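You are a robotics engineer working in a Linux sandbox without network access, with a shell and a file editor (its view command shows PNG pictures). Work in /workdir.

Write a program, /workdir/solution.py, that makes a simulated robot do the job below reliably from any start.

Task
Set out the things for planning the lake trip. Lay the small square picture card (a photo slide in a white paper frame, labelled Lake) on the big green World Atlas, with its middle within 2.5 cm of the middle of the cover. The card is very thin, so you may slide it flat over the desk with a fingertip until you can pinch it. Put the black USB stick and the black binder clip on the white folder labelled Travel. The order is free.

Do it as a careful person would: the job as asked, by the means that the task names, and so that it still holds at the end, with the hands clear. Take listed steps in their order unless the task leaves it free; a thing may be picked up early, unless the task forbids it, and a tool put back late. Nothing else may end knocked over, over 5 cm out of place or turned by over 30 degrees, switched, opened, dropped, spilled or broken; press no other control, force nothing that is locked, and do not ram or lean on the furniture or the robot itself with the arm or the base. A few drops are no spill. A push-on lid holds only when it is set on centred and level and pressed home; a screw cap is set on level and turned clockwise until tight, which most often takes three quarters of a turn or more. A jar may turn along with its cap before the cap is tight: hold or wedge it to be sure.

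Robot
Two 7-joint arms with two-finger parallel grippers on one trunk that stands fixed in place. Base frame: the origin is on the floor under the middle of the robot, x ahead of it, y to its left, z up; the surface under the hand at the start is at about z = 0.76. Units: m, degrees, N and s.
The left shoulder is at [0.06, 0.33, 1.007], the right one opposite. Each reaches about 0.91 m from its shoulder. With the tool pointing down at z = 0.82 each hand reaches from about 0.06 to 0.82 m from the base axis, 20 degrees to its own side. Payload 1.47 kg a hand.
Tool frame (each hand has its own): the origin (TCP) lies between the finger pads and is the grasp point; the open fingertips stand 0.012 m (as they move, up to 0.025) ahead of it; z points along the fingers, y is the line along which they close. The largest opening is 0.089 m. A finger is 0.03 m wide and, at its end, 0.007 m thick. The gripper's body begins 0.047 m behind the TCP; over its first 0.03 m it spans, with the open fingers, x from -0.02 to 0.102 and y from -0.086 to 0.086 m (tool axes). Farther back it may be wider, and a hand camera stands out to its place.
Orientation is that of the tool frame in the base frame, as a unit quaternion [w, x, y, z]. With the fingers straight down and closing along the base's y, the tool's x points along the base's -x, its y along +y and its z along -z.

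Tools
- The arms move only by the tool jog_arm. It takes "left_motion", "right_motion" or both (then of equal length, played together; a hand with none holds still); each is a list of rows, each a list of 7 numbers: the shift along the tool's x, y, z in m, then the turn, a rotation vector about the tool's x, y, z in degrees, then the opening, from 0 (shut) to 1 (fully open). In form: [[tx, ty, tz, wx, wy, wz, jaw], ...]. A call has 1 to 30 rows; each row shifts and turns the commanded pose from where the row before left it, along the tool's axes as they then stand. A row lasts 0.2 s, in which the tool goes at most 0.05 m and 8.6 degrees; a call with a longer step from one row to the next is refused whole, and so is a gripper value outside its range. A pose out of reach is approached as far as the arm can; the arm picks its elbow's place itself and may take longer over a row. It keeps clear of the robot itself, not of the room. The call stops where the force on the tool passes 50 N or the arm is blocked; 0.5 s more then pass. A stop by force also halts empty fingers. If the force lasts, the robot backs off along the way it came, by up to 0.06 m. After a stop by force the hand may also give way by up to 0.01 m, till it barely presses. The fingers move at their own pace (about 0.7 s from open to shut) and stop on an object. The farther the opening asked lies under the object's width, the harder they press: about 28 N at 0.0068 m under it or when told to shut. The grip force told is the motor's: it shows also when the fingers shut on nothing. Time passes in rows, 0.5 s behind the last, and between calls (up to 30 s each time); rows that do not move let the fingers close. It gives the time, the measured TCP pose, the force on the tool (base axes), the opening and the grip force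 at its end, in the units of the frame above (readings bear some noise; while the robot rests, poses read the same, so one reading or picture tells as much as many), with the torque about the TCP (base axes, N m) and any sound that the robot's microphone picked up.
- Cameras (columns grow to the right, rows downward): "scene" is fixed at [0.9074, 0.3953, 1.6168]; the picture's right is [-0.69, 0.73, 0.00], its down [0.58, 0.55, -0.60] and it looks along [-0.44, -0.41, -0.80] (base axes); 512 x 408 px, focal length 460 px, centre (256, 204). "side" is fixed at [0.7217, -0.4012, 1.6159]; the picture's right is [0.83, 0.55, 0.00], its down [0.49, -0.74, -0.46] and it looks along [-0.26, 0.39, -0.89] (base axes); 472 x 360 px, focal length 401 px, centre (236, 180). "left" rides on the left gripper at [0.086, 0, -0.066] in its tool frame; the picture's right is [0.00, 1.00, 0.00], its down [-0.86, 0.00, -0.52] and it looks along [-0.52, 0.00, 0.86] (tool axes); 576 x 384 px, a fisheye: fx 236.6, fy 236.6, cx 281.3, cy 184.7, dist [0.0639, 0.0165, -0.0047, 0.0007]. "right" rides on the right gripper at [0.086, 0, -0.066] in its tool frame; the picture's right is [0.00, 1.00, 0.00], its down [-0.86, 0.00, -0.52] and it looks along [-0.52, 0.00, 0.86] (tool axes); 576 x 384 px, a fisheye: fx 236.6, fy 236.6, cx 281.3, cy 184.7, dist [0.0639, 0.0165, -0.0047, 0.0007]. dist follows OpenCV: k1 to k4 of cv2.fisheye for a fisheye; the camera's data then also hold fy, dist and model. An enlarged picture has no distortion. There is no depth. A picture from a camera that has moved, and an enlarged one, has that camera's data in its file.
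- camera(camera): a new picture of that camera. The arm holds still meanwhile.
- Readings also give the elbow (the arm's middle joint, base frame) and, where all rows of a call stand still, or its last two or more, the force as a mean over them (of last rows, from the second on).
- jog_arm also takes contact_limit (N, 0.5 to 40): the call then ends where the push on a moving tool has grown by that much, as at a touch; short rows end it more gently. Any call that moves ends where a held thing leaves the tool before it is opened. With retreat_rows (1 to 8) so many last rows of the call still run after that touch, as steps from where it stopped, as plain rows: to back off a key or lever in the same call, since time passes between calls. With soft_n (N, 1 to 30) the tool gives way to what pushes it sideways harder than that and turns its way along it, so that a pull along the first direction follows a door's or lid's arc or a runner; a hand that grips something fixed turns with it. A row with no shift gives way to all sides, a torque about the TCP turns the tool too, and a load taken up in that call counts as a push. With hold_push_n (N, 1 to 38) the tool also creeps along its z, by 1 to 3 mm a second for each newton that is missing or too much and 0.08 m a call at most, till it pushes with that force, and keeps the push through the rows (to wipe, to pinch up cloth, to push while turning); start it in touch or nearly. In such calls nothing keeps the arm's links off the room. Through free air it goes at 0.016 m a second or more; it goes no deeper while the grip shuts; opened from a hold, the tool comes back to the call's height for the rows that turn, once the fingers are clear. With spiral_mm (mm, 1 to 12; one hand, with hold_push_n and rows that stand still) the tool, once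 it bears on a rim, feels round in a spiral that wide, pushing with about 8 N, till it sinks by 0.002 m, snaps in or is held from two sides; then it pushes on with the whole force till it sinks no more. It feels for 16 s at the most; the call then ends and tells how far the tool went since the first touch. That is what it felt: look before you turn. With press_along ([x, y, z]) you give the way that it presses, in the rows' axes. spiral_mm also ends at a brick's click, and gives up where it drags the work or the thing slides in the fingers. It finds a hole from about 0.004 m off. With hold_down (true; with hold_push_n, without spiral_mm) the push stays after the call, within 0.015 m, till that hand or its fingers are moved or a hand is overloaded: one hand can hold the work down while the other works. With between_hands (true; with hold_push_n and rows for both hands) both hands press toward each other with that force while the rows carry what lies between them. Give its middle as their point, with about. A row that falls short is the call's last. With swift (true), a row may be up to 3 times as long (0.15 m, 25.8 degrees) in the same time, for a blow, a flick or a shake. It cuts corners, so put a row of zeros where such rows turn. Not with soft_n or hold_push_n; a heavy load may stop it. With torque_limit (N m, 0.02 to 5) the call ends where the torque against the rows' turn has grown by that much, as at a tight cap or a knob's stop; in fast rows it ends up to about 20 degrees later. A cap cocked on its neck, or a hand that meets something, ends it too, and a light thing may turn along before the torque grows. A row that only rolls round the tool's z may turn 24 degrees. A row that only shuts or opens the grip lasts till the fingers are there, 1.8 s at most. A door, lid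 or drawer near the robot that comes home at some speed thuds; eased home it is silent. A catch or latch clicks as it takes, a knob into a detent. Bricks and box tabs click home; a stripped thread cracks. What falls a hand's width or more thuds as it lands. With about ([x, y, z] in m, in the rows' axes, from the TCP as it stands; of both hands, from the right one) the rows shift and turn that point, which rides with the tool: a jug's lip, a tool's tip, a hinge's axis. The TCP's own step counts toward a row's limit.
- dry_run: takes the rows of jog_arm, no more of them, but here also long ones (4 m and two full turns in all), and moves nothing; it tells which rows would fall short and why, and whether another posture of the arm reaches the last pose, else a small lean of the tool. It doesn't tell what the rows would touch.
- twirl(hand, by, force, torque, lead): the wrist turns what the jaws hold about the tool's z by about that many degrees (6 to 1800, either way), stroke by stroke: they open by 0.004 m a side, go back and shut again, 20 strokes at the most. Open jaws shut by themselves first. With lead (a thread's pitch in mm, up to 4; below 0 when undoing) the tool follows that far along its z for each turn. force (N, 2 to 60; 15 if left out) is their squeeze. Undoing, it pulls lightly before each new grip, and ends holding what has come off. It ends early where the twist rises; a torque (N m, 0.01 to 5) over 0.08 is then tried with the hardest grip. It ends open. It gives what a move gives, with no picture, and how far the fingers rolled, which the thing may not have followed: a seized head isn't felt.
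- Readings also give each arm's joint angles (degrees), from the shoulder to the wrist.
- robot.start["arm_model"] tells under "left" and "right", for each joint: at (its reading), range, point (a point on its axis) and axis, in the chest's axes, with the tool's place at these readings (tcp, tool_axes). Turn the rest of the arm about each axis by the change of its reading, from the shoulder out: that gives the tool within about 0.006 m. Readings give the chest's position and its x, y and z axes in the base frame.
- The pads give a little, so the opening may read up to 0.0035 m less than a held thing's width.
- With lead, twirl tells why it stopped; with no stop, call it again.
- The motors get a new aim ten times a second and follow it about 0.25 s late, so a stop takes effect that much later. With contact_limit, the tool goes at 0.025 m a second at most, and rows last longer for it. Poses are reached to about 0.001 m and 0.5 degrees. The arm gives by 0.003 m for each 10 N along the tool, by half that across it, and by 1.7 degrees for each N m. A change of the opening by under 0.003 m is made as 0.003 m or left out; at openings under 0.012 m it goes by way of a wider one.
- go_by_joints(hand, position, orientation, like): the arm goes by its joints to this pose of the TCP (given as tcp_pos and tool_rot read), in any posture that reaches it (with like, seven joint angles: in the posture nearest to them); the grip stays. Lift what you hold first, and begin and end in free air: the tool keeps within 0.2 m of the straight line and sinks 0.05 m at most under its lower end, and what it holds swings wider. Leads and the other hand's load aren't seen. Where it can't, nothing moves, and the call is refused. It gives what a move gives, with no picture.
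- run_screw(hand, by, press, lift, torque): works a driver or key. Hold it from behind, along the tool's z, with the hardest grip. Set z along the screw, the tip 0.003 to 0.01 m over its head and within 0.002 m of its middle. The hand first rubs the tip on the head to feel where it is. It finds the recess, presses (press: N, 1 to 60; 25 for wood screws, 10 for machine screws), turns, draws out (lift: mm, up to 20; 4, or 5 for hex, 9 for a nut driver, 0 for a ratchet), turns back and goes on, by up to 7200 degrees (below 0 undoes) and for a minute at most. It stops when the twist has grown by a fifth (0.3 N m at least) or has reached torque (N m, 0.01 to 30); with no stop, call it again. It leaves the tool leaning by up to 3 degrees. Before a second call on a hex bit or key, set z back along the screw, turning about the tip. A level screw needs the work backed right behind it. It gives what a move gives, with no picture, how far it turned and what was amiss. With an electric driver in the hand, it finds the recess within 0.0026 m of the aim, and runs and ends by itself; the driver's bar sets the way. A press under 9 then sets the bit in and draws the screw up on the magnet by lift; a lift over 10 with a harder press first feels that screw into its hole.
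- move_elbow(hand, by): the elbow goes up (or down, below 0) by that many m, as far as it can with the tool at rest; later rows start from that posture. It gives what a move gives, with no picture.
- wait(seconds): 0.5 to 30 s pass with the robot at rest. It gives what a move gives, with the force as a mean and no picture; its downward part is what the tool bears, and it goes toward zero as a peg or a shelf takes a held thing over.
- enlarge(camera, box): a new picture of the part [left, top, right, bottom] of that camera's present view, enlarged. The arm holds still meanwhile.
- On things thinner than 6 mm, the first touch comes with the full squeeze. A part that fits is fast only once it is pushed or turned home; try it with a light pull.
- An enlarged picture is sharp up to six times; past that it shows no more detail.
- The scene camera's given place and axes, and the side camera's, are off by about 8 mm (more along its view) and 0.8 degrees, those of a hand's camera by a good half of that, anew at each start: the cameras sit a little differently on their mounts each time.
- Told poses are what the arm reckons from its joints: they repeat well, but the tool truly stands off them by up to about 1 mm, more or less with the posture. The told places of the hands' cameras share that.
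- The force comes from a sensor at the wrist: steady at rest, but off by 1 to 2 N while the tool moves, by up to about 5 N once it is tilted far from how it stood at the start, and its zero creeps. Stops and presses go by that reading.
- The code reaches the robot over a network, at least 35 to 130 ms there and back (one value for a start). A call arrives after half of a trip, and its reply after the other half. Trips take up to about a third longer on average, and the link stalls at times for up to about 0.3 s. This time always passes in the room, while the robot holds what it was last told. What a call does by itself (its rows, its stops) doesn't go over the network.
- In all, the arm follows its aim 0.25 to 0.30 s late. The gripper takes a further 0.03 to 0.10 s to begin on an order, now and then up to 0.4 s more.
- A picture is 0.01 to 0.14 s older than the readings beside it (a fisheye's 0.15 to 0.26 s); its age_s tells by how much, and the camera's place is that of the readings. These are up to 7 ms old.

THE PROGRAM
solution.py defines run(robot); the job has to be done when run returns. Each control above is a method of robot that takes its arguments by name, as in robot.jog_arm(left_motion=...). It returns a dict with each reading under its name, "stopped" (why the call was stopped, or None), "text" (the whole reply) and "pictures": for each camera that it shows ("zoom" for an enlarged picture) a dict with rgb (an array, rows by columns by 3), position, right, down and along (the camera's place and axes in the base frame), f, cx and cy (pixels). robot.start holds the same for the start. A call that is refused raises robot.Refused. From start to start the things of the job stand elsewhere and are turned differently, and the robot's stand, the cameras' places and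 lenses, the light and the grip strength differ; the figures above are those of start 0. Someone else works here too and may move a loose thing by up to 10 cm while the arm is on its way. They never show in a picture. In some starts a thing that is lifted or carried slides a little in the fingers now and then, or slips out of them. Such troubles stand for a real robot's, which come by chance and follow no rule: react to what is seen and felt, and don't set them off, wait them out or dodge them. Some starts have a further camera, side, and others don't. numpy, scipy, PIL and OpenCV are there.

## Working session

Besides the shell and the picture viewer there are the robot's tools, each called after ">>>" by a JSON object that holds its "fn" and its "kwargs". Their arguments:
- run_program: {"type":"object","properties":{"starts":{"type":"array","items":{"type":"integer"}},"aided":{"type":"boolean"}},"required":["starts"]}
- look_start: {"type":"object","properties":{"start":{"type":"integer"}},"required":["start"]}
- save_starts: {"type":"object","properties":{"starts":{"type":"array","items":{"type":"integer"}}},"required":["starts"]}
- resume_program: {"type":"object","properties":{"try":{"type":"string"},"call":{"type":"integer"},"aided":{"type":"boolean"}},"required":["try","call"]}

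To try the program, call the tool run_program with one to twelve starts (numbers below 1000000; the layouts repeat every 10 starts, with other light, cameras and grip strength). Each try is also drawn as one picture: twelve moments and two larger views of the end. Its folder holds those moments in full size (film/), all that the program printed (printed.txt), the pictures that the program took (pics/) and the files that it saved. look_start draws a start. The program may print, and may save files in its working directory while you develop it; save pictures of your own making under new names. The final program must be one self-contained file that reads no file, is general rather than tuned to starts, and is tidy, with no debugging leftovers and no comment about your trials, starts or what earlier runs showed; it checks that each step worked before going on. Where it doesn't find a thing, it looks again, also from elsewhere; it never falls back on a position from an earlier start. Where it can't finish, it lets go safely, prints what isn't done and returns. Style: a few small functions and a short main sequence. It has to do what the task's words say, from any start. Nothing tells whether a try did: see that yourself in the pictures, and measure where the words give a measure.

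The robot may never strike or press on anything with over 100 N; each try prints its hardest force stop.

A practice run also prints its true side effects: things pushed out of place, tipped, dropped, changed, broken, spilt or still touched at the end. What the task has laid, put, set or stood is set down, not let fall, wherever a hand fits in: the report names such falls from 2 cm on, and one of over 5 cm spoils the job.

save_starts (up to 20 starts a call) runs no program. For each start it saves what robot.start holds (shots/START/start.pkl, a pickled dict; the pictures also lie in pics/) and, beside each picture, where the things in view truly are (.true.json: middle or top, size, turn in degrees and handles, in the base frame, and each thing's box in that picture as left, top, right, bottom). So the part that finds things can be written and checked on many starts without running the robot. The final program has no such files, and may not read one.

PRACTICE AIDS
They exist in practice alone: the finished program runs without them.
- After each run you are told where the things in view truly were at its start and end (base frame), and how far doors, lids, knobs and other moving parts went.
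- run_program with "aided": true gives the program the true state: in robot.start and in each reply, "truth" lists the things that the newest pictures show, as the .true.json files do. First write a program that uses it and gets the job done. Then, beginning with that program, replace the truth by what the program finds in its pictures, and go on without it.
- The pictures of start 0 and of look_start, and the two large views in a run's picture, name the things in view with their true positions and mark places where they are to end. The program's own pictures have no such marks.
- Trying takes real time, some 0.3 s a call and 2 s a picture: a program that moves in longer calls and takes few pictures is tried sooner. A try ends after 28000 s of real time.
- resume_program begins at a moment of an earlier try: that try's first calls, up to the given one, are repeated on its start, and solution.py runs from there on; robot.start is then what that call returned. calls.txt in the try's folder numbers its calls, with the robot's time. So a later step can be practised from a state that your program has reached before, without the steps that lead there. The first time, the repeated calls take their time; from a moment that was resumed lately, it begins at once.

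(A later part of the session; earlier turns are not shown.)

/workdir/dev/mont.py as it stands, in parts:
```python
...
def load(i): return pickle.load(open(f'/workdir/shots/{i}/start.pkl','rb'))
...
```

View /workdir/dev/m_scene0.png

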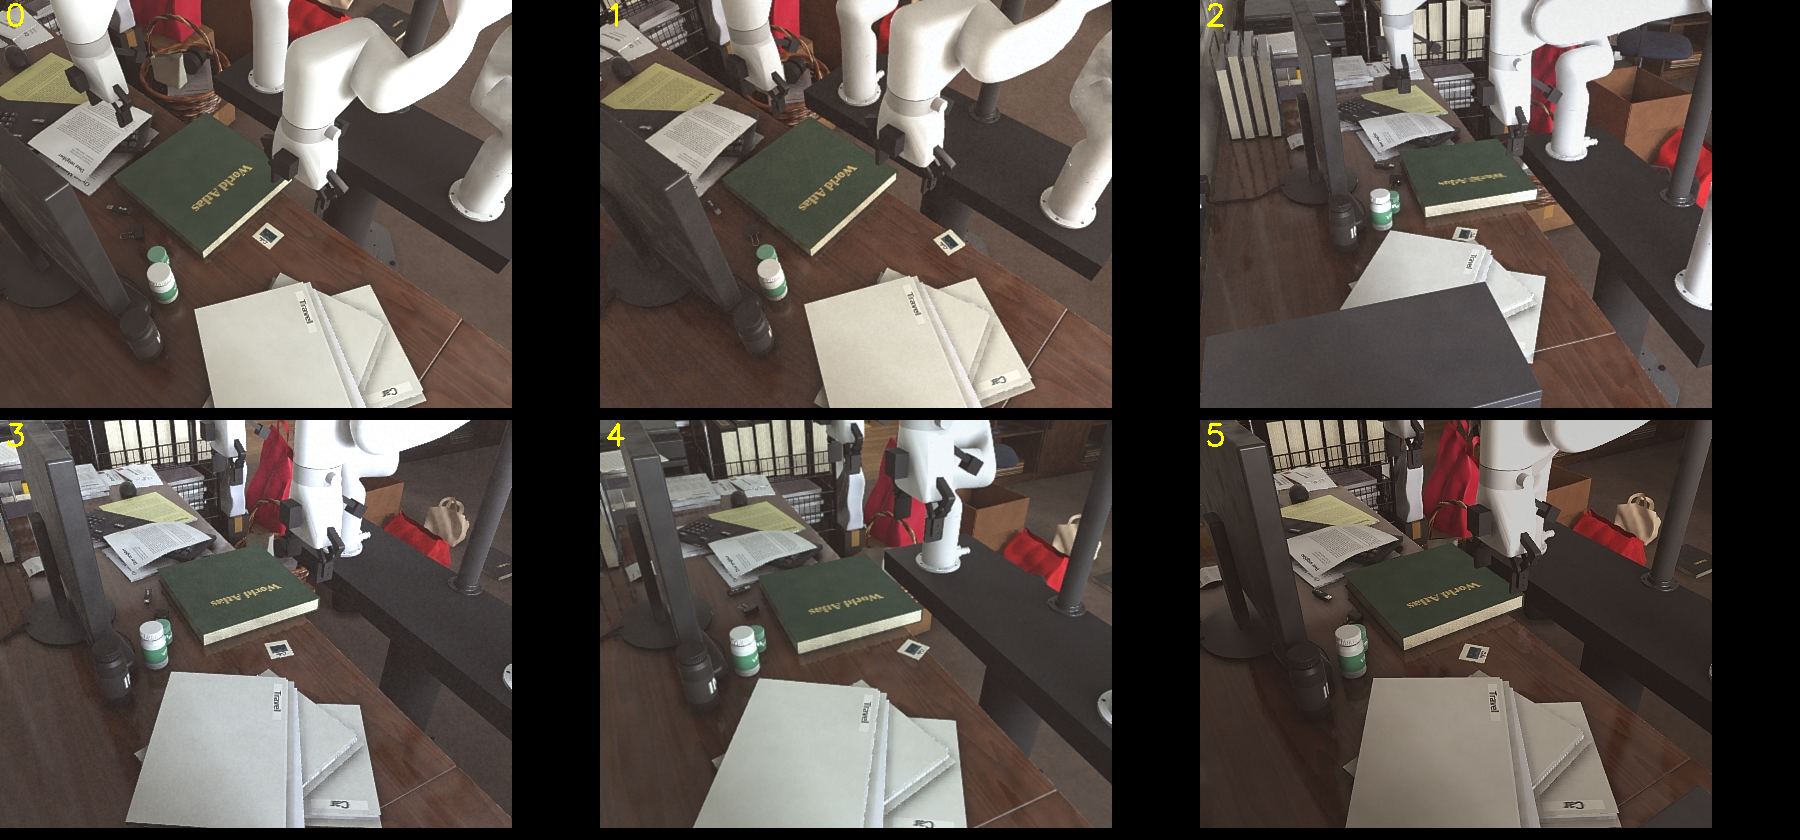

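View /workdir/dev/m_scene1.png

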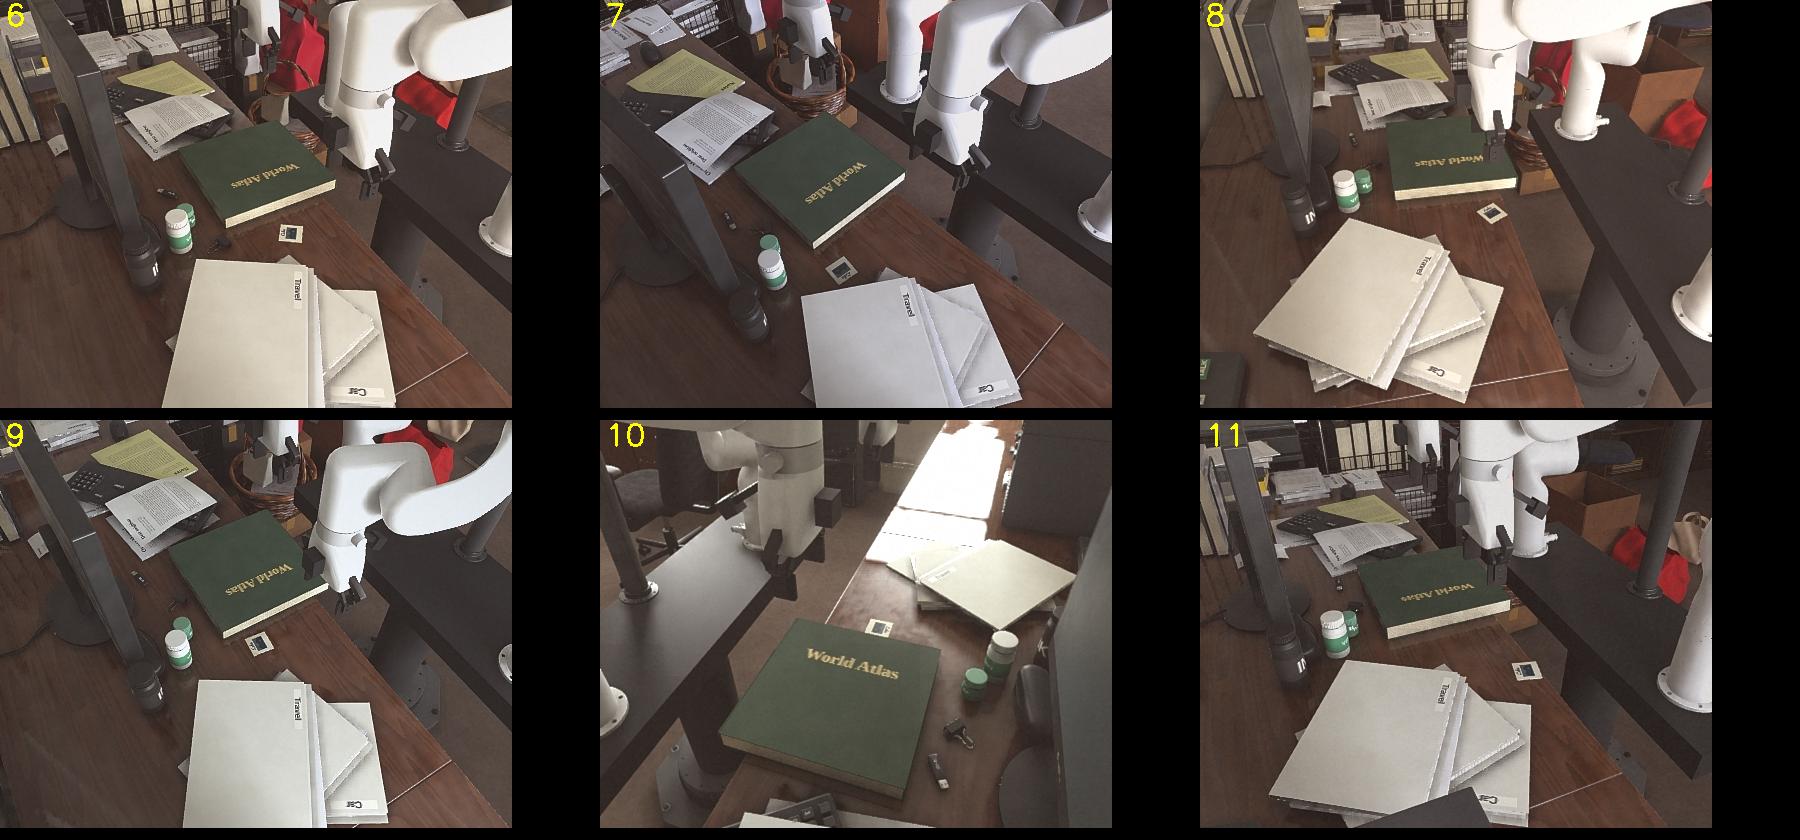

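View /workdir/dev/m_left0.png

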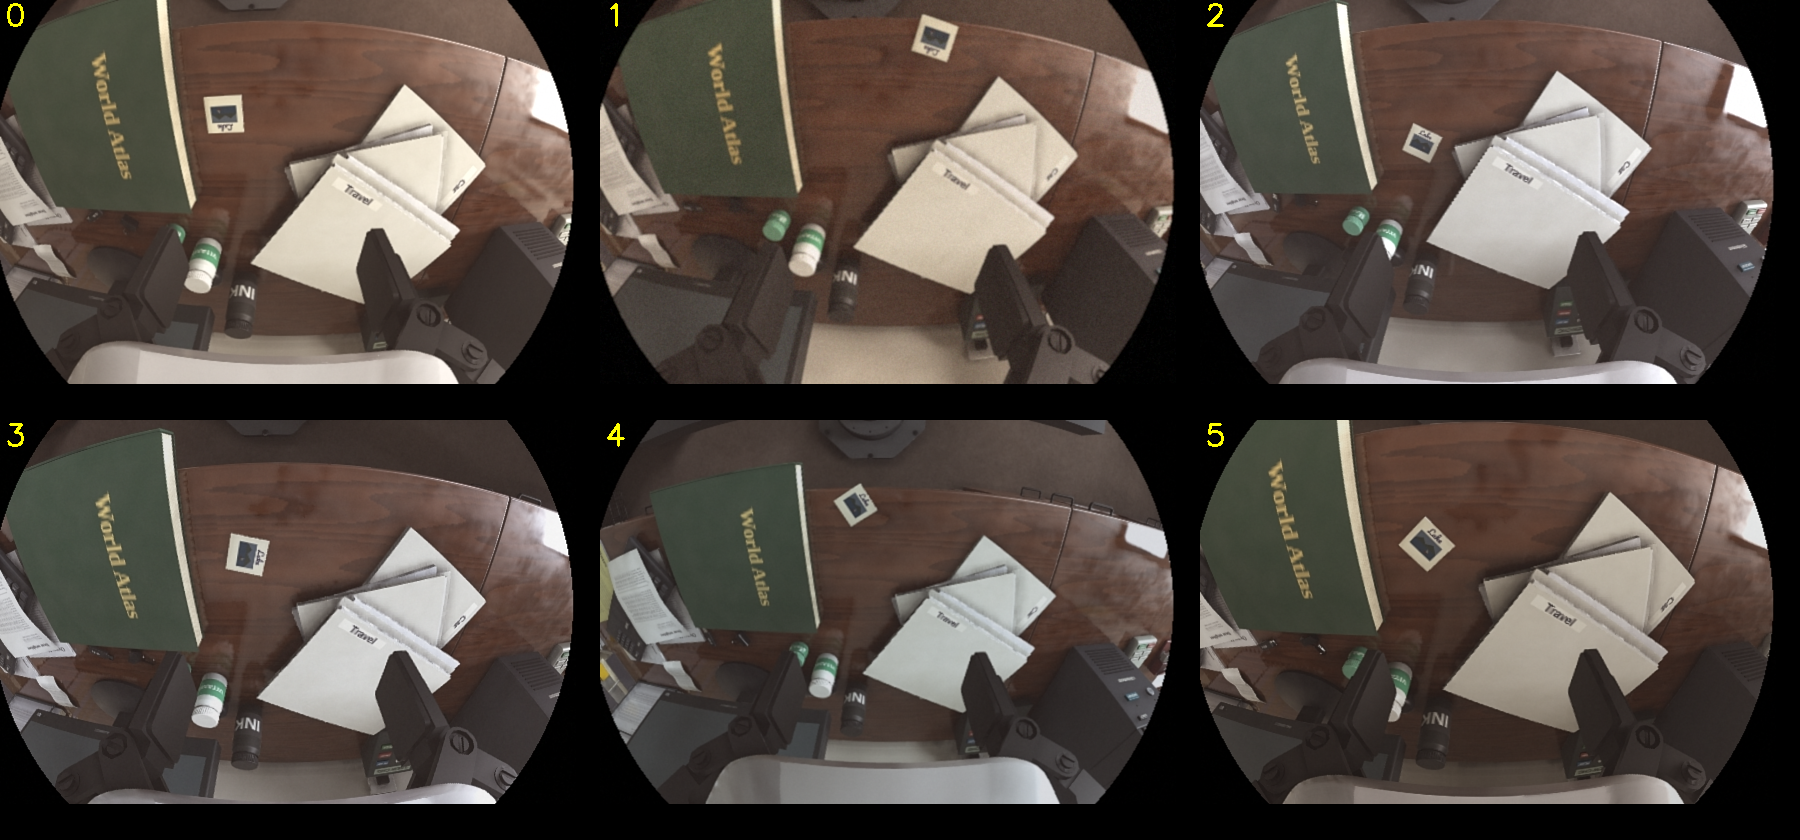

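View /workdir/dev/m_right0.png

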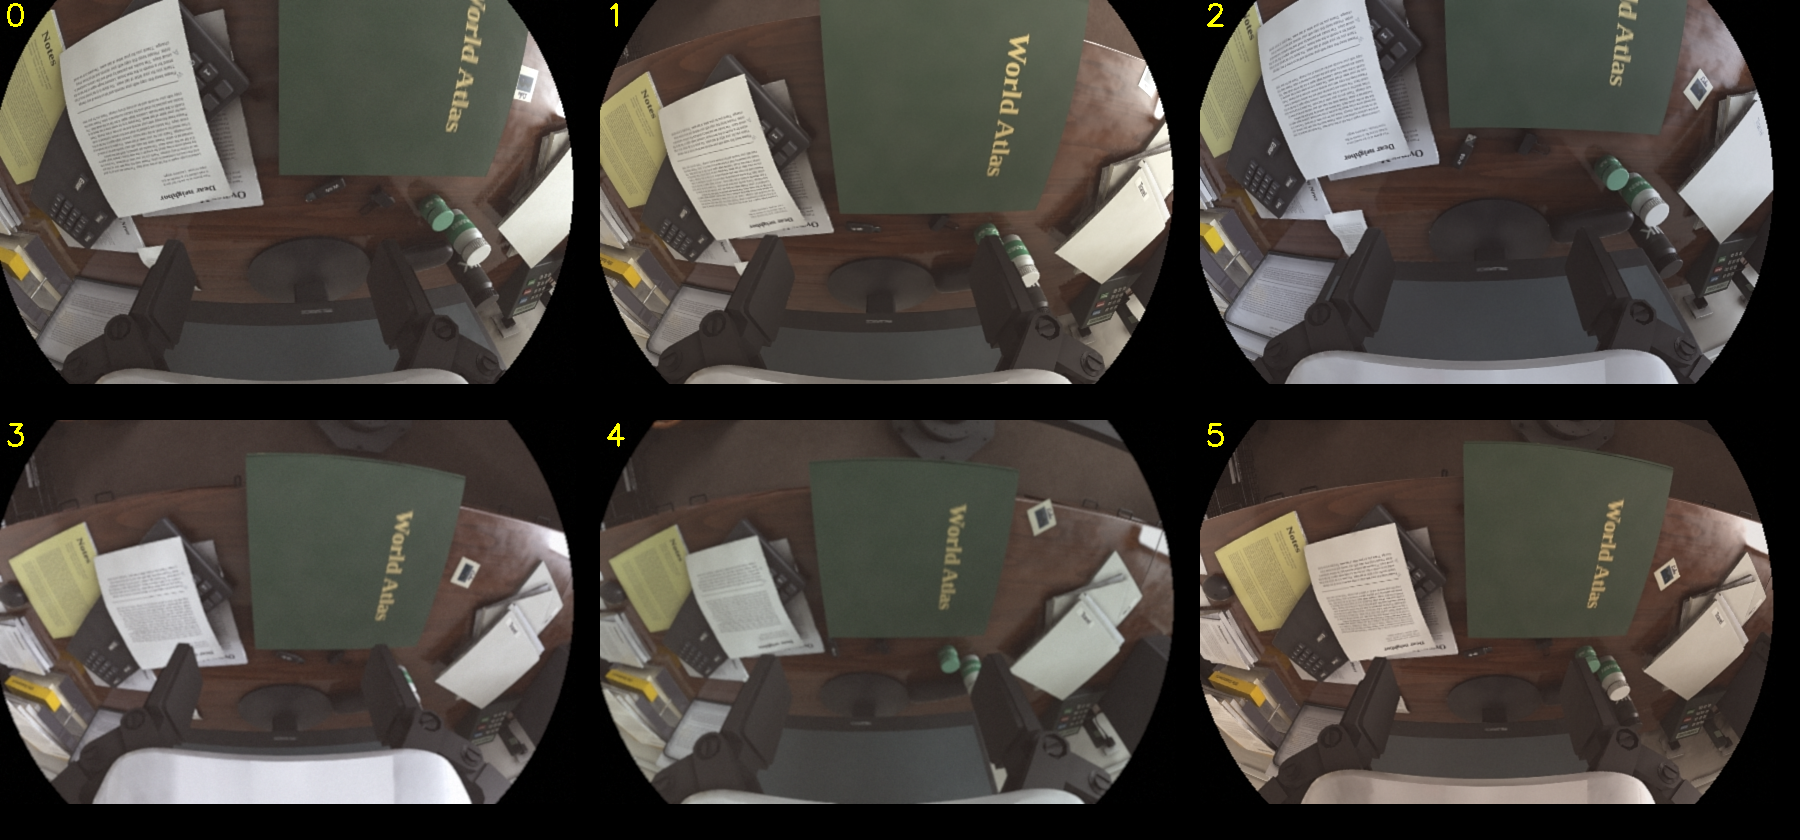

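```bash
cd /workdir; cat > dev/tr.py <<'E'
import json,glob,pickle,sys
def truth(i):
    out={}
    for f in glob.glob(f'/workdir/shots/{i}/pics/*.true.json'):
        for t in json.load(open(f))['things']:
            out[(t['name'],tuple(t['centre']))]=t
    return list(out.values())
if __name__=='__main__':
  for i in range(20):
    s=pickle.load(open(f'/workdir/shots/{i}/start.pkl','rb'))
    print('---',i,list(s['pictures']),s['left_tcp_pos'],s['right_tcp_pos'],s['chest position'],s['pictures']['scene']['position'])
    for t in sorted(truth(i),key=lambda t:t['name']):
        if i==0 or t['name'] in('photo slide','book','usb stick','binder clip') or (i<10 and (t['name'] in ('monitor','lid') or (t['name']=='file folder' and t['centre'][2]>.79))):
            print('  ',t['name'],t['centre'],t.get('size'),t.get('yaw'),t.get('foot_top_z'))
E
python3 dev/tr.py
```

```text
--- 0 ['scene', 'right', 'left', 'side'] [0.4903, 0.1129, 0.9975] [0.5748, -0.3179, 0.974] [0.0, 0.0, 1.0072] [0.9074 0.3953 1.6168]
   binder clip [0.684, -0.181, 0.768] [0.032, 0.053, 0.017] -128.0 [0.76, 0.777]
   book [0.47, -0.17, 0.777] [0.3, 0.3, 0.035] -90.0 [0.76, 0.795]
   file folder [0.7, 0.252, 0.798] [0.298, 0.232, 0.009] 58.0 [0.794, 0.803]
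   file folder [0.66, 0.276, 0.781] [0.298, 0.232, 0.009] 14.0 [0.777, 0.786]
   file folder [0.62, 0.3, 0.764] [0.298, 0.232, 0.009] -30.0 [0.76, 0.769]
   keyboard [0.595, -0.575, 0.778] [0.45, 0.16, 0.024] -52.0 [0.766, 0.79]
   letter [0.56, -0.495, 0.787] None None None
   lid [0.725, -0.02, 0.844] [0.044, 0.044, 0.014] -90.0 [0.837, 0.851]
   lid [0.69, -0.08, 0.799] [0.038, 0.038, 0.014] -90.0 [0.792, 0.806]
   monitor [0.85, -0.265, 0.975] [0.51, 0.2, 0.43] -88.0 [0.76, 1.19]
   monitor power key [0.811, -0.492, 0.863] None None None
   photo slide [0.481, 0.04, 0.761] [0.05, 0.05, 0.001] -89.0 [0.76, 0.761]
   stapled manual [0.575, -0.46, 0.763] [0.2, 0.25, 0.006] -82.0 [0.76, 0.766]
   stapled report [0.65, 0.27, 0.773] [0.216, 0.279, 0.008] -70.0 [0.769, 0.777]
   stapled report [0.69, 0.27, 0.79] [0.216, 0.279, 0.008] -30.0 [0.786, 0.794]
   usb stick [0.66, -0.258, 0.764] [0.058, 0.018, 0.009] -61.0 [0.76, 0.769]
--- 1 ['scene', 'right', 'left', 'side'] [0.4485, 0.1148, 1.0395] [0.4462, -0.2586, 0.9936] [0.0002, 0.0, 1.0068] [0.8967 0.4014 1.6186]
   binder clip [0.616, -0.155, 0.768] [0.032, 0.053, 0.017] -29.0 [0.76, 0.777]
   book [0.42, -0.17, 0.777] [0.3, 0.3, 0.035] -90.0 [0.76, 0.795]
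   file folder [0.65, 0.252, 0.798] [0.298, 0.232, 0.009] 58.0 [0.794, 0.803]
   lid [0.64, -0.08, 0.799] [0.038, 0.038, 0.014] -90.0 [0.792, 0.806]
   lid [0.675, -0.02, 0.844] [0.044, 0.044, 0.014] -90.0 [0.837, 0.851]
   monitor [0.8, -0.265, 0.975] [0.51, 0.2, 0.43] -88.0 [0.76, 1.19]
   photo slide [0.34, 0.181, 0.761] [0.05, 0.05, 0.001] -105.0 [0.76, 0.761]
   usb stick [0.624, -0.292, 0.764] [0.058, 0.018, 0.009] 82.0 [0.76, 0.769]
--- 2 ['scene', 'right', 'left', 'side'] [0.4475, 0.1182, 1.0472] [0.5616, -0.333, 1.0133] [-0.0, -0.0, 1.007] [0.8274 1.026  1.5288]
   binder clip [0.608, -0.253, 0.768] [0.032, 0.053, 0.017] -23.0 [0.76, 0.777]
   book [0.42, -0.22, 0.777] [0.3, 0.3, 0.035] -90.0 [0.76, 0.795]
   file folder [0.65, 0.202, 0.798] [0.298, 0.232, 0.009] 58.0 [0.794, 0.803]
   lid [0.64, -0.13, 0.799] [0.038, 0.038, 0.014] -90.0 [0.792, 0.806]
   lid [0.675, -0.07, 0.844] [0.044, 0.044, 0.014] -90.0 [0.837, 0.851]
   monitor [0.8, -0.315, 0.975] [0.51, 0.2, 0.43] -88.0 [0.76, 1.19]
   photo slide [0.496, 0.021, 0.761] [0.05, 0.05, 0.001] 60.0 [0.76, 0.761]
   usb stick [0.617, -0.356, 0.764] [0.058, 0.018, 0.009] 153.0 [0.76, 0.769]
--- 3 ['scene', 'right', 'left', 'side'] [0.459, 0.0581, 0.9947] [0.4351, -0.3252, 1.0277] [-0.0, 0.0001, 1.007] [0.8782 0.6306 1.4003]
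   binder clip [0.672, -0.205, 0.768] [0.032, 0.053, 0.017] -32.0 [0.76, 0.777]
   book [0.47, -0.22, 0.777] [0.3, 0.3, 0.035] -90.0 [0.76, 0.795]
   file folder [0.7, 0.202, 0.798] [0.298, 0.232, 0.009] 58.0 [0.794, 0.803]
   lid [0.725, -0.07, 0.844] [0.044, 0.044, 0.014] -90.0 [0.837, 0.851]
   lid [0.69, -0.13, 0.799] [0.038, 0.038, 0.014] -90.0 [0.792, 0.806]
   lid [0.82, -0.01, 0.879] [0.049, 0.049, 0.014] -90.0 [0.872, 0.886]
   photo slide [0.48, 0.011, 0.761] [0.05, 0.05, 0.001] -13.0 [0.76, 0.761]
   usb stick [0.668, -0.306, 0.764] [0.058, 0.018, 0.009] 67.0 [0.76, 0.769]
--- 4 ['scene', 'right', 'left', 'side'] [0.3873, 0.0572, 1.0708] [0.374, -0.2722, 1.078] [0.0001, 0.0001, 1.0069] [0.7937 0.6952 1.3902]
   binder clip [0.623, -0.282, 0.768] [0.032, 0.053, 0.017] -156.0 [0.76, 0.777]
   book [0.42, -0.22, 0.777] [0.3, 0.3, 0.035] -90.0 [0.76, 0.795]
   file folder [0.65, 0.202, 0.798] [0.298, 0.232, 0.009] 58.0 [0.794, 0.803]
   lid [0.675, -0.07, 0.844] [0.044, 0.044, 0.014] -90.0 [0.837, 0.851]
   lid [0.64, -0.13, 0.799] [0.038, 0.038, 0.014] -90.0 [0.792, 0.806]
   monitor [0.8, -0.315, 0.975] [0.51, 0.2, 0.43] -88.0 [0.76, 1.19]
   photo slide [0.342, 0.011, 0.761] [0.05, 0.05, 0.001] 32.0 [0.76, 0.761]
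   usb stick [0.62, -0.373, 0.764] [0.058, 0.018, 0.009] -175.0 [0.76, 0.769]
--- 5 ['scene', 'right', 'left', 'side'] [0.4566, 0.0751, 0.9737] [0.405, -0.3476, 1.0431] [0.0, -0.0001, 1.0069] [0.9101 0.636  1.3837]
   binder clip [0.62, -0.22, 0.768] [0.032, 0.053, 0.017] -70.0 [0.76, 0.777]
   book [0.42, -0.22, 0.777] [0.3, 0.3, 0.035] -90.0 [0.76, 0.795]
   file folder [0.65, 0.202, 0.798] [0.298, 0.232, 0.009] 58.0 [0.794, 0.803]
   lid [0.675, -0.07, 0.844] [0.044, 0.044, 0.014] -90.0 [0.837, 0.851]
   lid [0.64, -0.13, 0.799] [0.038, 0.038, 0.014] -90.0 [0.792, 0.806]
   lid [0.77, -0.01, 0.879] [0.049, 0.049, 0.014] -90.0 [0.872, 0.886]
   photo slide [0.455, 0.007, 0.761] [0.05, 0.05, 0.001] 42.0 [0.76, 0.761]
   usb stick [0.63, -0.354, 0.764] [0.058, 0.018, 0.009] 107.0 [0.76, 0.769]
--- 6 ['scene', 'right', 'left', 'side'] [0.4665, 0.2353, 1.0053] [0.4335, -0.1629, 1.0437] [-0.0002, -0.0, 1.0068] [0.8803 0.691  1.4769]
   binder clip [0.656, 0.07, 0.768] [0.032, 0.053, 0.017] -77.0 [0.76, 0.777]
   book [0.47, -0.12, 0.777] [0.3, 0.3, 0.035] -90.0 [0.76, 0.795]
   file folder [0.7, 0.302, 0.798] [0.298, 0.232, 0.009] 58.0 [0.794, 0.803]
   lid [0.725, 0.03, 0.844] [0.044, 0.044, 0.014] -90.0 [0.837, 0.851]
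   lid [0.69, -0.03, 0.799] [0.038, 0.038, 0.014] -90.0 [0.792, 0.806]
   lid [0.82, 0.09, 0.879] [0.049, 0.049, 0.014] -90.0 [0.872, 0.886]
   monitor [0.85, -0.215, 0.975] [0.51, 0.2, 0.43] -88.0 [0.76, 1.19]
   photo slide [0.496, 0.108, 0.761] [0.05, 0.05, 0.001] -125.0 [0.76, 0.761]
   usb stick [0.694, -0.144, 0.764] [0.058, 0.018, 0.009] -53.0 [0.76, 0.769]
--- 7 ['scene', 'right', 'left', 'side'] [0.4531, 0.0946, 1.0441] [0.434, -0.265, 1.048] [0.0001, -0.0, 1.0071] [0.9029 0.3722 1.5952]
   binder clip [0.672, -0.193, 0.768] [0.032, 0.053, 0.017] -124.0 [0.76, 0.777]
   book [0.47, -0.22, 0.777] [0.3, 0.3, 0.035] -90.0 [0.76, 0.795]
   file folder [0.7, 0.202, 0.798] [0.298, 0.232, 0.009] 58.0 [0.794, 0.803]
   lid [0.725, -0.07, 0.844] [0.044, 0.044, 0.014] -90.0 [0.837, 0.851]
   lid [0.69, -0.13, 0.799] [0.038, 0.038, 0.014] -90.0 [0.792, 0.806]
   monitor [0.85, -0.315, 0.975] [0.51, 0.2, 0.43] -88.0 [0.76, 1.19]
   photo slide [0.608, 0.008, 0.761] [0.05, 0.05, 0.001] -6.0 [0.76, 0.761]
   usb stick [0.709, -0.266, 0.764] [0.058, 0.018, 0.009] 78.0 [0.76, 0.769]
--- 8 ['scene', 'right', 'left', 'side'] [0.4522, 0.0978, 1.0245] [0.3647, -0.2846, 1.0809] [-0.0001, -0.0, 1.0071] [0.6224 0.7286 1.46  ]
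   binder clip [0.67, -0.22, 0.768] [0.032, 0.053, 0.017] -70.0 [0.76, 0.777]
   book [0.47, -0.22, 0.777] [0.3, 0.3, 0.035] -90.0 [0.76, 0.795]
   file folder [0.7, 0.202, 0.798] [0.298, 0.232, 0.009] 58.0 [0.794, 0.803]
   lid [0.725, -0.07, 0.844] [0.044, 0.044, 0.014] -90.0 [0.837, 0.851]
   lid [0.69, -0.13, 0.799] [0.038, 0.038, 0.014] -90.0 [0.792, 0.806]
   lid [0.82, -0.01, 0.879] [0.049, 0.049, 0.014] -90.0 [0.872, 0.886]
   photo slide [0.402, 0.008, 0.761] [0.05, 0.05, 0.001] -153.0 [0.76, 0.761]
   usb stick [0.713, -0.347, 0.764] [0.058, 0.018, 0.009] -78.0 [0.76, 0.769]
--- 9 ['scene', 'right', 'left', 'side'] [0.4589, 0.0611, 0.9809] [0.4045, -0.2249, 1.0566] [0.0001, -0.0001, 1.0072] [0.8474 0.4584 1.63  ]
   binder clip [0.67, -0.22, 0.768] [0.032, 0.053, 0.017] -70.0 [0.76, 0.777]
   book [0.47, -0.22, 0.777] [0.3, 0.3, 0.035] -90.0 [0.76, 0.795]
   file folder [0.7, 0.202, 0.798] [0.298, 0.232, 0.009] 58.0 [0.794, 0.803]
   lid [0.725, -0.07, 0.844] [0.044, 0.044, 0.014] -90.0 [0.837, 0.851]
   lid [0.69, -0.13, 0.799] [0.038, 0.038, 0.014] -90.0 [0.792, 0.806]
   lid [0.82, -0.01, 0.879] [0.049, 0.049, 0.014] -90.0 [0.872, 0.886]
   monitor [0.85, -0.315, 0.975] [0.51, 0.2, 0.43] -88.0 [0.76, 1.19]
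   photo slide [0.553, -0.021, 0.761] [0.05, 0.05, 0.001] -95.0 [0.76, 0.761]
   usb stick [0.714, -0.338, 0.764] [0.058, 0.018, 0.009] -78.0 [0.76, 0.769]
--- 10 ['scene', 'right', 'left', 'side'] [0.4344, 0.1587, 1.0605] [0.4226, -0.1886, 1.033] [0.0002, 0.0001, 1.0071] [ 0.6543 -0.6554  1.3686]
   binder clip [0.684, -0.181, 0.768] [0.032, 0.053, 0.017] -128.0 [0.76, 0.777]
   book [0.47, -0.17, 0.777] [0.3, 0.3, 0.035] -90.0 [0.76, 0.795]
   photo slide [0.481, 0.04, 0.761] [0.05, 0.05, 0.001] -89.0 [0.76, 0.761]
   usb stick [0.66, -0.258, 0.764] [0.058, 0.018, 0.009] -61.0 [0.76, 0.769]
--- 11 ['scene', 'right', 'left', 'side'] [0.4329, 0.1644, 1.0087] [0.4115, -0.2133, 1.0313] [0.0, -0.0001, 1.0071] [0.7222 0.7762 1.3786]
   binder clip [0.616, -0.155, 0.768] [0.032, 0.053, 0.017] -29.0 [0.76, 0.777]
   book [0.42, -0.17, 0.777] [0.3, 0.3, 0.035] -90.0 [0.76, 0.795]
   photo slide [0.34, 0.181, 0.761] [0.05, 0.05, 0.001] -105.0 [0.76, 0.761]
   usb stick [0.624, -0.292, 0.764] [0.058, 0.018, 0.009] 82.0 [0.76, 0.769]
--- 12 ['scene', 'right', 'left', 'side'] [0.461, 0.0424, 0.9793] [0.3979, -0.2349, 1.0546] [0.0, -0.0001, 1.0071] [0.9741 0.5354 1.4442]
   binder clip [0.608, -0.253, 0.768] [0.032, 0.053, 0.017] -23.0 [0.76, 0.777]
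   book [0.42, -0.22, 0.777] [0.3, 0.3, 0.035] -90.0 [0.76, 0.795]
   photo slide [0.496, 0.021, 0.761] [0.05, 0.05, 0.001] 60.0 [0.76, 0.761]
   usb stick [0.617, -0.356, 0.764] [0.058, 0.018, 0.009] 153.0 [0.76, 0.769]
--- 13 ['scene', 'right', 'left', 'side'] [0.4394, 0.1465, 0.9879] [0.4086, -0.2176, 1.0505] [0.0, 0.0001, 1.007] [0.8034 0.6272 1.4483]
   binder clip [0.672, -0.205, 0.768] [0.032, 0.053, 0.017] -32.0 [0.76, 0.777]
   book [0.47, -0.22, 0.777] [0.3, 0.3, 0.035] -90.0 [0.76, 0.795]
   photo slide [0.48, 0.011, 0.761] [0.05, 0.05, 0.001] -13.0 [0.76, 0.761]
   usb stick [0.668, -0.306, 0.764] [0.058, 0.018, 0.009] 67.0 [0.76, 0.769]
--- 14 ['scene', 'right', 'left', 'side'] [0.3898, 0.0358, 1.0795] [0.3899, -0.2488, 1.0525] [0.0, 0.0, 1.0071] [ 0.9329 -0.9454  2.1882]
   binder clip [0.623, -0.282, 0.768] [0.032, 0.053, 0.017] -156.0 [0.76, 0.777]
   book [0.42, -0.22, 0.777] [0.3, 0.3, 0.035] -90.0 [0.76, 0.795]
   photo slide [0.342, 0.011, 0.761] [0.05, 0.05, 0.001] 32.0 [0.76, 0.761]
   usb stick [0.62, -0.373, 0.764] [0.058, 0.018, 0.009] -175.0 [0.76, 0.769]
--- 15 ['scene', 'right', 'left', 'side'] [0.3898, 0.0367, 1.0697] [0.3701, -0.2774, 1.0749] [-0.0001, 0.0001, 1.0071] [0.9449 0.62   1.373 ]
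   binder clip [0.62, -0.22, 0.768] [0.032, 0.053, 0.017] -70.0 [0.76, 0.777]
   book [0.42, -0.22, 0.777] [0.3, 0.3, 0.035] -90.0 [0.76, 0.795]
   photo slide [0.455, 0.007, 0.761] [0.05, 0.05, 0.001] 42.0 [0.76, 0.761]
   usb stick [0.63, -0.354, 0.764] [0.058, 0.018, 0.009] 107.0 [0.76, 0.769]
--- 16 ['scene', 'right', 'left', 'side'] [0.4166, 0.2012, 1.0457] [0.4355, -0.1567, 1.0729] [-0.0002, -0.0, 1.0069] [ 0.7924 -0.8248  1.6659]
   binder clip [0.656, 0.07, 0.768] [0.032, 0.053, 0.017] -77.0 [0.76, 0.777]
   book [0.47, -0.12, 0.777] [0.3, 0.3, 0.035] -90.0 [0.76, 0.795]
   photo slide [0.496, 0.108, 0.761] [0.05, 0.05, 0.001] -125.0 [0.76, 0.761]
   usb stick [0.694, -0.144, 0.764] [0.058, 0.018, 0.009] -53.0 [0.76, 0.769]
--- 17 ['scene', 'right', 'left', 'side'] [0.4468, 0.1213, 1.0595] [0.4054, -0.2242, 1.0453] [0.0, 0.0, 1.007] [ 0.8412 -0.8369  1.7209]
   binder clip [0.672, -0.193, 0.768] [0.032, 0.053, 0.017] -124.0 [0.76, 0.777]
   book [0.47, -0.22, 0.777] [0.3, 0.3, 0.035] -90.0 [0.76, 0.795]
   photo slide [0.608, 0.008, 0.761] [0.05, 0.05, 0.001] -6.0 [0.76, 0.761]
   usb stick [0.709, -0.266, 0.764] [0.058, 0.018, 0.009] 78.0 [0.76, 0.769]
--- 18 ['scene', 'right', 'left', 'side'] [0.4467, 0.1216, 1.0116] [0.3679, -0.2812, 1.0765] [-0.0, 0.0002, 1.007] [0.9774 0.8211 1.761 ]
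   binder clip [0.67, -0.22, 0.768] [0.032, 0.053, 0.017] -70.0 [0.76, 0.777]
   book [0.47, -0.22, 0.777] [0.3, 0.3, 0.035] -90.0 [0.76, 0.795]
   photo slide [0.402, 0.008, 0.761] [0.05, 0.05, 0.001] -153.0 [0.76, 0.761]
   usb stick [0.713, -0.347, 0.764] [0.058, 0.018, 0.009] -78.0 [0.76, 0.769]
--- 19 ['scene', 'right', 'left', 'side'] [0.4426, 0.1369, 1.0016] [0.5485, -0.3553, 0.983] [0.0001, -0.0001, 1.0071] [0.9541 0.4879 1.5534]
   binder clip [0.67, -0.22, 0.768] [0.032, 0.053, 0.017] -70.0 [0.76, 0.777]
   book [0.47, -0.22, 0.777] [0.3, 0.3, 0.035] -90.0 [0.76, 0.795]
   photo slide [0.553, -0.021, 0.761] [0.05, 0.05, 0.001] -95.0 [0.76, 0.761]
   usb stick [0.714, -0.338, 0.764] [0.058, 0.018, 0.009] -78.0 [0.76, 0.769]
```

```bash
cd /workdir; cat > dev/kin.py <<'E'
import numpy as np,pickle
from scipy.spatial.transform import Rotation as Rot
from scipy.optimize import least_squares
S=pickle.load(open('/workdir/shots/0/start.pkl','rb'))
def fk(hand,q,S=S):
    m=S['arm_model'][hand]; R=np.eye(3); t=np.zeros(3); pts=[]
    for a,p,ax,qq in zip(m['at'],m['point'],m['axis'],q):
        ax=np.array(ax)/np.linalg.norm(ax); p=np.array(p)
        pts.append(R@p+t)
        Ri=Rot.from_rotvec(ax*np.radians(qq-a)).as_matrix()
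        t=t+R@(p-Ri@p); R=R@Ri
    c=np.array(S['chest position'])
    return R@np.array(m['tcp'])+t+c, R@np.array(m['tool_axes']).T, np.array(pts)+c
def ik(hand,p,R,q0,w=0.0005):
    rg=np.array(S['arm_model'][hand]['range'])
    def f(q):
        pp,RR,_=fk(hand,q)
        return np.r_[(pp-p)*10,Rot.from_matrix(RR@R.T).as_rotvec()*2,(q-q0)*w*.1]
    r=least_squares(f,np.clip(q0,rg[:,0]+3,rg[:,1]-3),bounds=(rg[:,0]+2,rg[:,1]-2))
    return r.x,np.linalg.norm(r.fun[:6])
def side(az,pitch,cam=1):
    a,b=np.radians([az,pitch]); z=np.array([np.cos(a)*np.cos(b),np.sin(a)*np.cos(b),-np.sin(b)])
    x=cam*np.array([np.sin(a),-np.cos(a),0]); return np.c_[x,np.cross(z,x),z]
if __name__=='__main__':
    np.set_printoptions(precision=3,suppress=True,linewidth=150)
    q0=np.array(S['left_joint angles'])
    for ex in(0.31,0.36):
      for az in(-75,-60,-45):
        for cam in(1,-1):
          q=q0.copy()
          R0=np.diag([-1.,1,-1]); p0=np.array(S['left_tcp_pos'])
          R1=side(az,0,cam); p1=np.array([ex,0.08,0.76])
          rv=Rot.from_matrix(R1@R0.T).as_rotvec(); worst=0
          for s in np.linspace(0,1,15):
              q,e=ik('left',p0+(p1-p0)*s,Rot.from_rotvec(rv*s).as_matrix()@R0,q); worst=max(worst,e)
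          print(ex,az,cam,round(np.degrees(np.linalg.norm(rv))),q.round(),round(worst,3),round(e,3),'elbow',fk('left',q)[2][3],'wrist',fk('left',q)[2][5])
E
python3 dev/kin.py
python3 - <<'E'
import pickle,numpy as np
from scipy.spatial.transform import Rotation as Rot
for i in range(0,20,2):
    s=pickle.load(open(f'/workdir/shots/{i}/start.pkl','rb'))
    for h in('left','right'):
        q=s[h+'_tool_rot'];R=Rot.from_quat(q[1:]+q[:1]).as_matrix();p=s['pictures'][h]
        print(i,h,(R.T@(p['position']-s[h+'_tcp_pos'])).round(4),(R.T@p['along']).round(3),p['f'],p['cx'],p['cy'],p['rgb'].shape,s[h+'_joint angles'])
E
```

```text
0.31 -75 1 91 [  56. -114. -164.  155.  -82.   26. -173.] 0.111 0.111 elbow [-0.067  0.543  0.842] wrist [0.172 0.297 0.767]
0.31 -75 -1 169 [ -47. -114.  151.  156.   60.  -93. -173.] 0.778 0.778 elbow [-0.09   0.129  0.846] wrist [0.21  0.305 0.795]
0.31 -60 1 94 [ 119. -103. -161.  151.  -83.  -51. -162.] 0.0 0.0 elbow [0.206 0.562 0.891] wrist [0.124 0.258 0.736]
0.31 -60 -1 159 [  77.   62.  -24.  166. -173.  133.  -64.] 0.0 0.0 elbow [0.143 0.061 1.105] wrist [0.158 0.277 0.828]
0.31 -45 1 98 [ 149. -108. -155.  150.  -66.  -91. -171.] 0.0 0.0 elbow [0.298 0.449 0.873] wrist [0.082 0.201 0.748]
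0.31 -45 -1 149 [  51.   51.   -1.  168. -173.  128.  -85.] 0.0 0.0 elbow [0.224 0.127 1.151] wrist [0.13  0.249 0.836]
0.36 -75 1 91 [  76. -114. -149.  151.  -69.   13. -173.] 0.119 0.119 elbow [0.026 0.579 0.847] wrist [0.22  0.297 0.769]
0.36 -75 -1 169 [ -55. -114.  149.  150. -119.  115.   -3.] 0.011 0.0 elbow [-0.062  0.11   0.847] wrist [0.223 0.299 0.764]
0.36 -60 1 94 [ 109. -106. -154.  147.  -84.  -37. -157.] 0.0 0.0 elbow [0.168 0.576 0.879] wrist [0.176 0.259 0.73 ]
0.36 -60 -1 159 [  81.   66.  -33.  161. -173.  129.  -55.] 0.0 0.0 elbow [0.13  0.052 1.087] wrist [0.199 0.272 0.823]
0.36 -45 1 98 [ 137. -106. -151.  148.  -64.  -78. -168.] 0.0 0.0 elbow [0.274 0.493 0.88 ] wrist [0.133 0.202 0.744]
0.36 -45 -1 149 [  60.   49.  -14.  163. -173.  120.  -76.] 0.0 0.0 elbow [0.197 0.115 1.16 ] wrist [0.172 0.241 0.834]
0 left [ 0.0859 -0.001  -0.0663] [-0.516  0.     0.856] 236.6 281.3 184.7 (384, 576, 3) [16.6, 1.3, 10.4, 110.4, -0.3, 68.3, -153.0]
0 right [ 0.0867  0.0004 -0.0667] [-0.516 -0.001  0.856] 236.6 281.3 184.7 (384, 576, 3) [113.0, -44.3, -89.3, 102.5, -44.9, 81.6, -147.7]
2 left [ 0.0865  0.0007 -0.0665] [-0.516  0.     0.856] 236.6 281.3 184.7 (384, 576, 3) [41.1, -7.5, -11.7, 111.7, -1.6, 75.7, -150.0]
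2 right [ 0.0865 -0.0003 -0.0664] [-0.517  0.001  0.856] 236.6 281.3 184.7 (384, 576, 3) [107.4, -37.9, -86.5, 101.4, -38.1, 83.2, -152.8]
4 left [ 0.0864 -0.0007 -0.0661] [-0.516  0.001  0.857] 236.6 281.3 184.7 (384, 576, 3) [36.6, -10.5, 2.8, 111.1, 0.6, 79.2, -140.7]
4 right [ 0.0864  0.0006 -0.0665] [-0.516 -0.     0.857] 236.6 281.3 184.7 (384, 576, 3) [72.4, -46.2, -40.0, 125.3, -27.7, 93.0, -139.3]
6 left [ 0.0861  0.0008 -0.0661] [-0.518 -0.002  0.856] 236.6 281.3 184.7 (384, 576, 3) [78.6, -22.9, -57.2, 121.9, -20.1, 72.1, -150.0]
6 right [ 0.0868 -0.0002 -0.0666] [-0.518 -0.001  0.855] 236.6 281.3 184.7 (384, 576, 3) [82.8, -22.7, -49.4, 117.9, -17.4, 77.8, -140.5]
8 left [ 0.086   0.0004 -0.0661] [-0.517  0.001  0.856] 236.6 281.3 184.7 (384, 576, 3) [27.6, -4.4, 2.9, 112.3, 0.2, 72.0, -149.6]
8 right [ 0.0864 -0.0003 -0.0665] [-0.517  0.002  0.856] 236.6 281.3 184.7 (384, 576, 3) [58.2, -42.3, -32.8, 127.0, -21.5, 90.4, -147.4]
10 left [ 0.0861  0.0005 -0.0663] [-0.517  0.     0.856] 236.6 281.3 184.7 (384, 576, 3) [40.0, -13.5, -13.6, 115.3, -3.2, 77.9, -152.6]
10 right [ 0.087  -0.0001 -0.0665] [-0.518 -0.001  0.856] 236.6 281.3 184.7 (384, 576, 3) [81.1, -28.8, -48.7, 122.8, -21.7, 78.1, -139.1]
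12 left [ 0.0868  0.0009 -0.0664] [-0.517 -0.001  0.856] 236.6 281.3 184.7 (384, 576, 3) [20.7, 4.2, 15.4, 110.1, -1.2, 65.9, -143.4]
12 right [ 0.0857 -0.0007 -0.0653] [-0.518 -0.002  0.856] 236.6 281.3 184.7 (384, 576, 3) [76.1, -38.8, -44.0, 125.1, -25.9, 85.6, -138.7]
14 left [ 0.0867 -0.0004 -0.0663] [-0.517 -0.001  0.856] 236.6 281.3 184.7 (384, 576, 3) [32.7, -7.3, 8.4, 106.4, 1.1, 80.8, -139.2]
14 right [ 0.086   0.0004 -0.0664] [-0.518 -0.001  0.856] 236.6 281.3 184.7 (384, 576, 3) [74.3, -41.8, -43.0, 127.0, -27.1, 86.6, -138.8]
16 left [ 0.0859  0.0001 -0.0663] [-0.517 -0.001  0.856] 236.6 281.3 184.7 (384, 576, 3) [38.3, -20.4, -15.6, 123.6, -5.6, 76.0, -155.3]
16 right [ 0.0865  0.0001 -0.0664] [-0.517  0.001  0.856] 236.6 281.3 184.7 (384, 576, 3) [85.6, -22.1, -50.3, 112.4, -17.0, 82.3, -140.1]
18 left [ 0.0861 -0.0003 -0.0662] [-0.518  0.     0.856] 236.6 281.3 184.7 (384, 576, 3) [40.7, -7.5, -11.7, 117.5, -1.6, 69.8, -150.4]
18 right [ 0.0867  0.0002 -0.0665] [-0.518  0.001  0.855] 236.6 281.3 184.7 (384, 576, 3) [71.4, -48.3, -39.4, 126.5, -28.3, 93.8, -139.3]
```

```bash
cd /workdir; cat > dev/k2.py <<'E'
import sys; sys.path.insert(0,'dev')
from kin import *
np.set_printoptions(precision=3,suppress=True,linewidth=170)
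p=S['pictures']['scene']
for uv in[(503,262),(218,78),(350,160),(478,205),(268,82)]:
    d=p['along']+p['right']*(uv[0]-p['cx'])/p['f']+p['down']*(uv[1]-p['cy'])/p['f']
    print(uv,p['position']+d*(0.74-p['position'][2])/d[2])
rng=np.random.default_rng(0)
rg=np.array(S['arm_model']['left']['range'])
for ex,y,az in[(0.305,0.04,-70),(0.355,0.13,-70),(0.305,0.04,-55)]:
    print(ex,y,az)
    sol=[]
    for k in range(60):
        q,e=ik('left',np.array([ex,y,0.76]),side(az,0),rng.uniform(rg[:,0],rg[:,1]),w=0.00005)
        P=fk('left',q)[2]
        if e<0.01 and P[3][2]>1.0: sol.append((P[3][2],q,P))
    for z,q,P in sorted(sol,key=lambda s:-s[0])[:10]: print('  ',q.round(),'elbow',P[3],'wrist',P[5])
E
python3 dev/k2.py
```

```text
(503, 262) [0.177 0.444 0.74 ]
(218, 78) [ 0.166 -0.459  0.74 ]
(350, 160) [0.163 0.025 0.74 ]
(478, 205) [0.071 0.331 0.74 ]
(268, 82) [ 0.078 -0.338  0.74 ]
0.305 0.04 -70
   [ 25.  45.  -7. 158. 127. 108.  75.] elbow [0.283 0.232 1.179] wrist [0.238 0.278 0.834]
   [ 27.  45.  -8. 158. 128. 108.  76.] elbow [0.281 0.227 1.178] wrist [0.238 0.278 0.834]
   [ 29.  45.  -9. 158. 129. 110.  77.] elbow [0.277 0.218 1.178] wrist [0.236 0.278 0.834]
   [ 48.  48. -20. 159. 139. 119.  86.] elbow [0.242 0.156 1.166] wrist [0.226 0.274 0.836]
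   [-128.  -49.  157.  160.  143.  121.   88.] elbow [0.231 0.141 1.161] wrist [0.223 0.273 0.836]
   [ 52.  49. -23. 160. 143. 121.  88.] elbow [0.231 0.141 1.161] wrist [0.223 0.273 0.836]
   [-25.  53.  27. 155. 111.  76.  61.] elbow [0.308 0.418 1.147] wrist [0.255 0.284 0.826]
   [-99. -61. 149. 162. 173. 131. 112.] elbow [0.132 0.06  1.111] wrist [0.193 0.262 0.83 ]
   [-99. -61. 149. 162. 173. 131. 112.] elbow [0.132 0.06  1.111] wrist [0.193 0.262 0.83 ]
   [-42.  62.  37. 154. 105.  61.  56.] elbow [0.289 0.492 1.106] wrist [0.26  0.286 0.823]
0.355 0.13 -70
   [  1.  44.  -8. 151. 103.  99.  77.] elbow [0.3   0.334 1.183] wrist [0.286 0.368 0.834]
   [-173.  -44.  167.  151.  105.  103.   78.] elbow [0.301 0.312 1.181] wrist [0.285 0.367 0.834]
   [-171.  -45.  166.  151.  106.  104.   78.] elbow [0.301 0.307 1.18 ] wrist [0.285 0.367 0.834]
   [-40.  48.  24. 150.  92.  72.  74.] elbow [0.265 0.475 1.167] wrist [0.29  0.369 0.833]
   [-42.  49.  26. 150.  91.  70.  74.] elbow [0.262 0.482 1.164] wrist [0.29  0.369 0.833]
   [ 35.  53. -33. 153. 117. 123.  85.] elbow [0.29  0.204 1.148] wrist [0.277 0.364 0.836]
   [ 37.  54. -35. 153. 118. 124.  86.] elbow [0.288 0.195 1.144] wrist [0.276 0.364 0.836]
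   [-55.  55.  35. 150.  86.  60.  75.] elbow [0.237 0.527 1.142] wrist [0.29  0.369 0.833]
   [ 40.  56. -36. 153. 121. 127.  87.] elbow [0.284 0.182 1.136] wrist [0.274 0.363 0.836]
   [-74.  69.  47. 151.  75.  39.  78.] elbow [0.174 0.596 1.076] wrist [0.285 0.367 0.834]
0.305 0.04 -55
   [-128.  -48.  173.  165.  170.  123.   90.] elbow [0.221 0.136 1.166] wrist [0.163 0.242 0.836]
   [-126.  -48.  172.  165.  173.  123.   92.] elbow [0.213 0.129 1.165] wrist [0.161 0.24  0.836]
   [-111.  -50.  167.  165. -173.  123.  104.] elbow [0.162 0.093 1.156] wrist [0.149 0.232 0.834]
   [  69.   50.  -13.  165. -173.  123.  104.] elbow [0.162 0.093 1.156] wrist [0.149 0.232 0.834]
   [  69.   50.  -13.  165. -173.  123.  104.] elbow [0.162 0.093 1.156] wrist [0.149 0.232 0.834]
   [-173.  -50. -167.  162.  138.  108.   62.] elbow [0.315 0.287 1.156] wrist [0.192 0.262 0.827]
   [-173.  -50. -167.  162.  138.  108.   62.] elbow [0.315 0.287 1.156] wrist [0.192 0.262 0.827]
   [-173.  -50. -167.  162.  138.  108.   62.] elbow [0.315 0.287 1.156] wrist [0.192 0.262 0.827]
   [ -0.  52.  16. 161. 135. 104.  59.] elbow [0.322 0.316 1.149] wrist [0.196 0.265 0.825]
   [ -92.  -55.  162.  164. -156.  119.  118.] elbow [0.086 0.063 1.137] wrist [0.134 0.221 0.827]
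```

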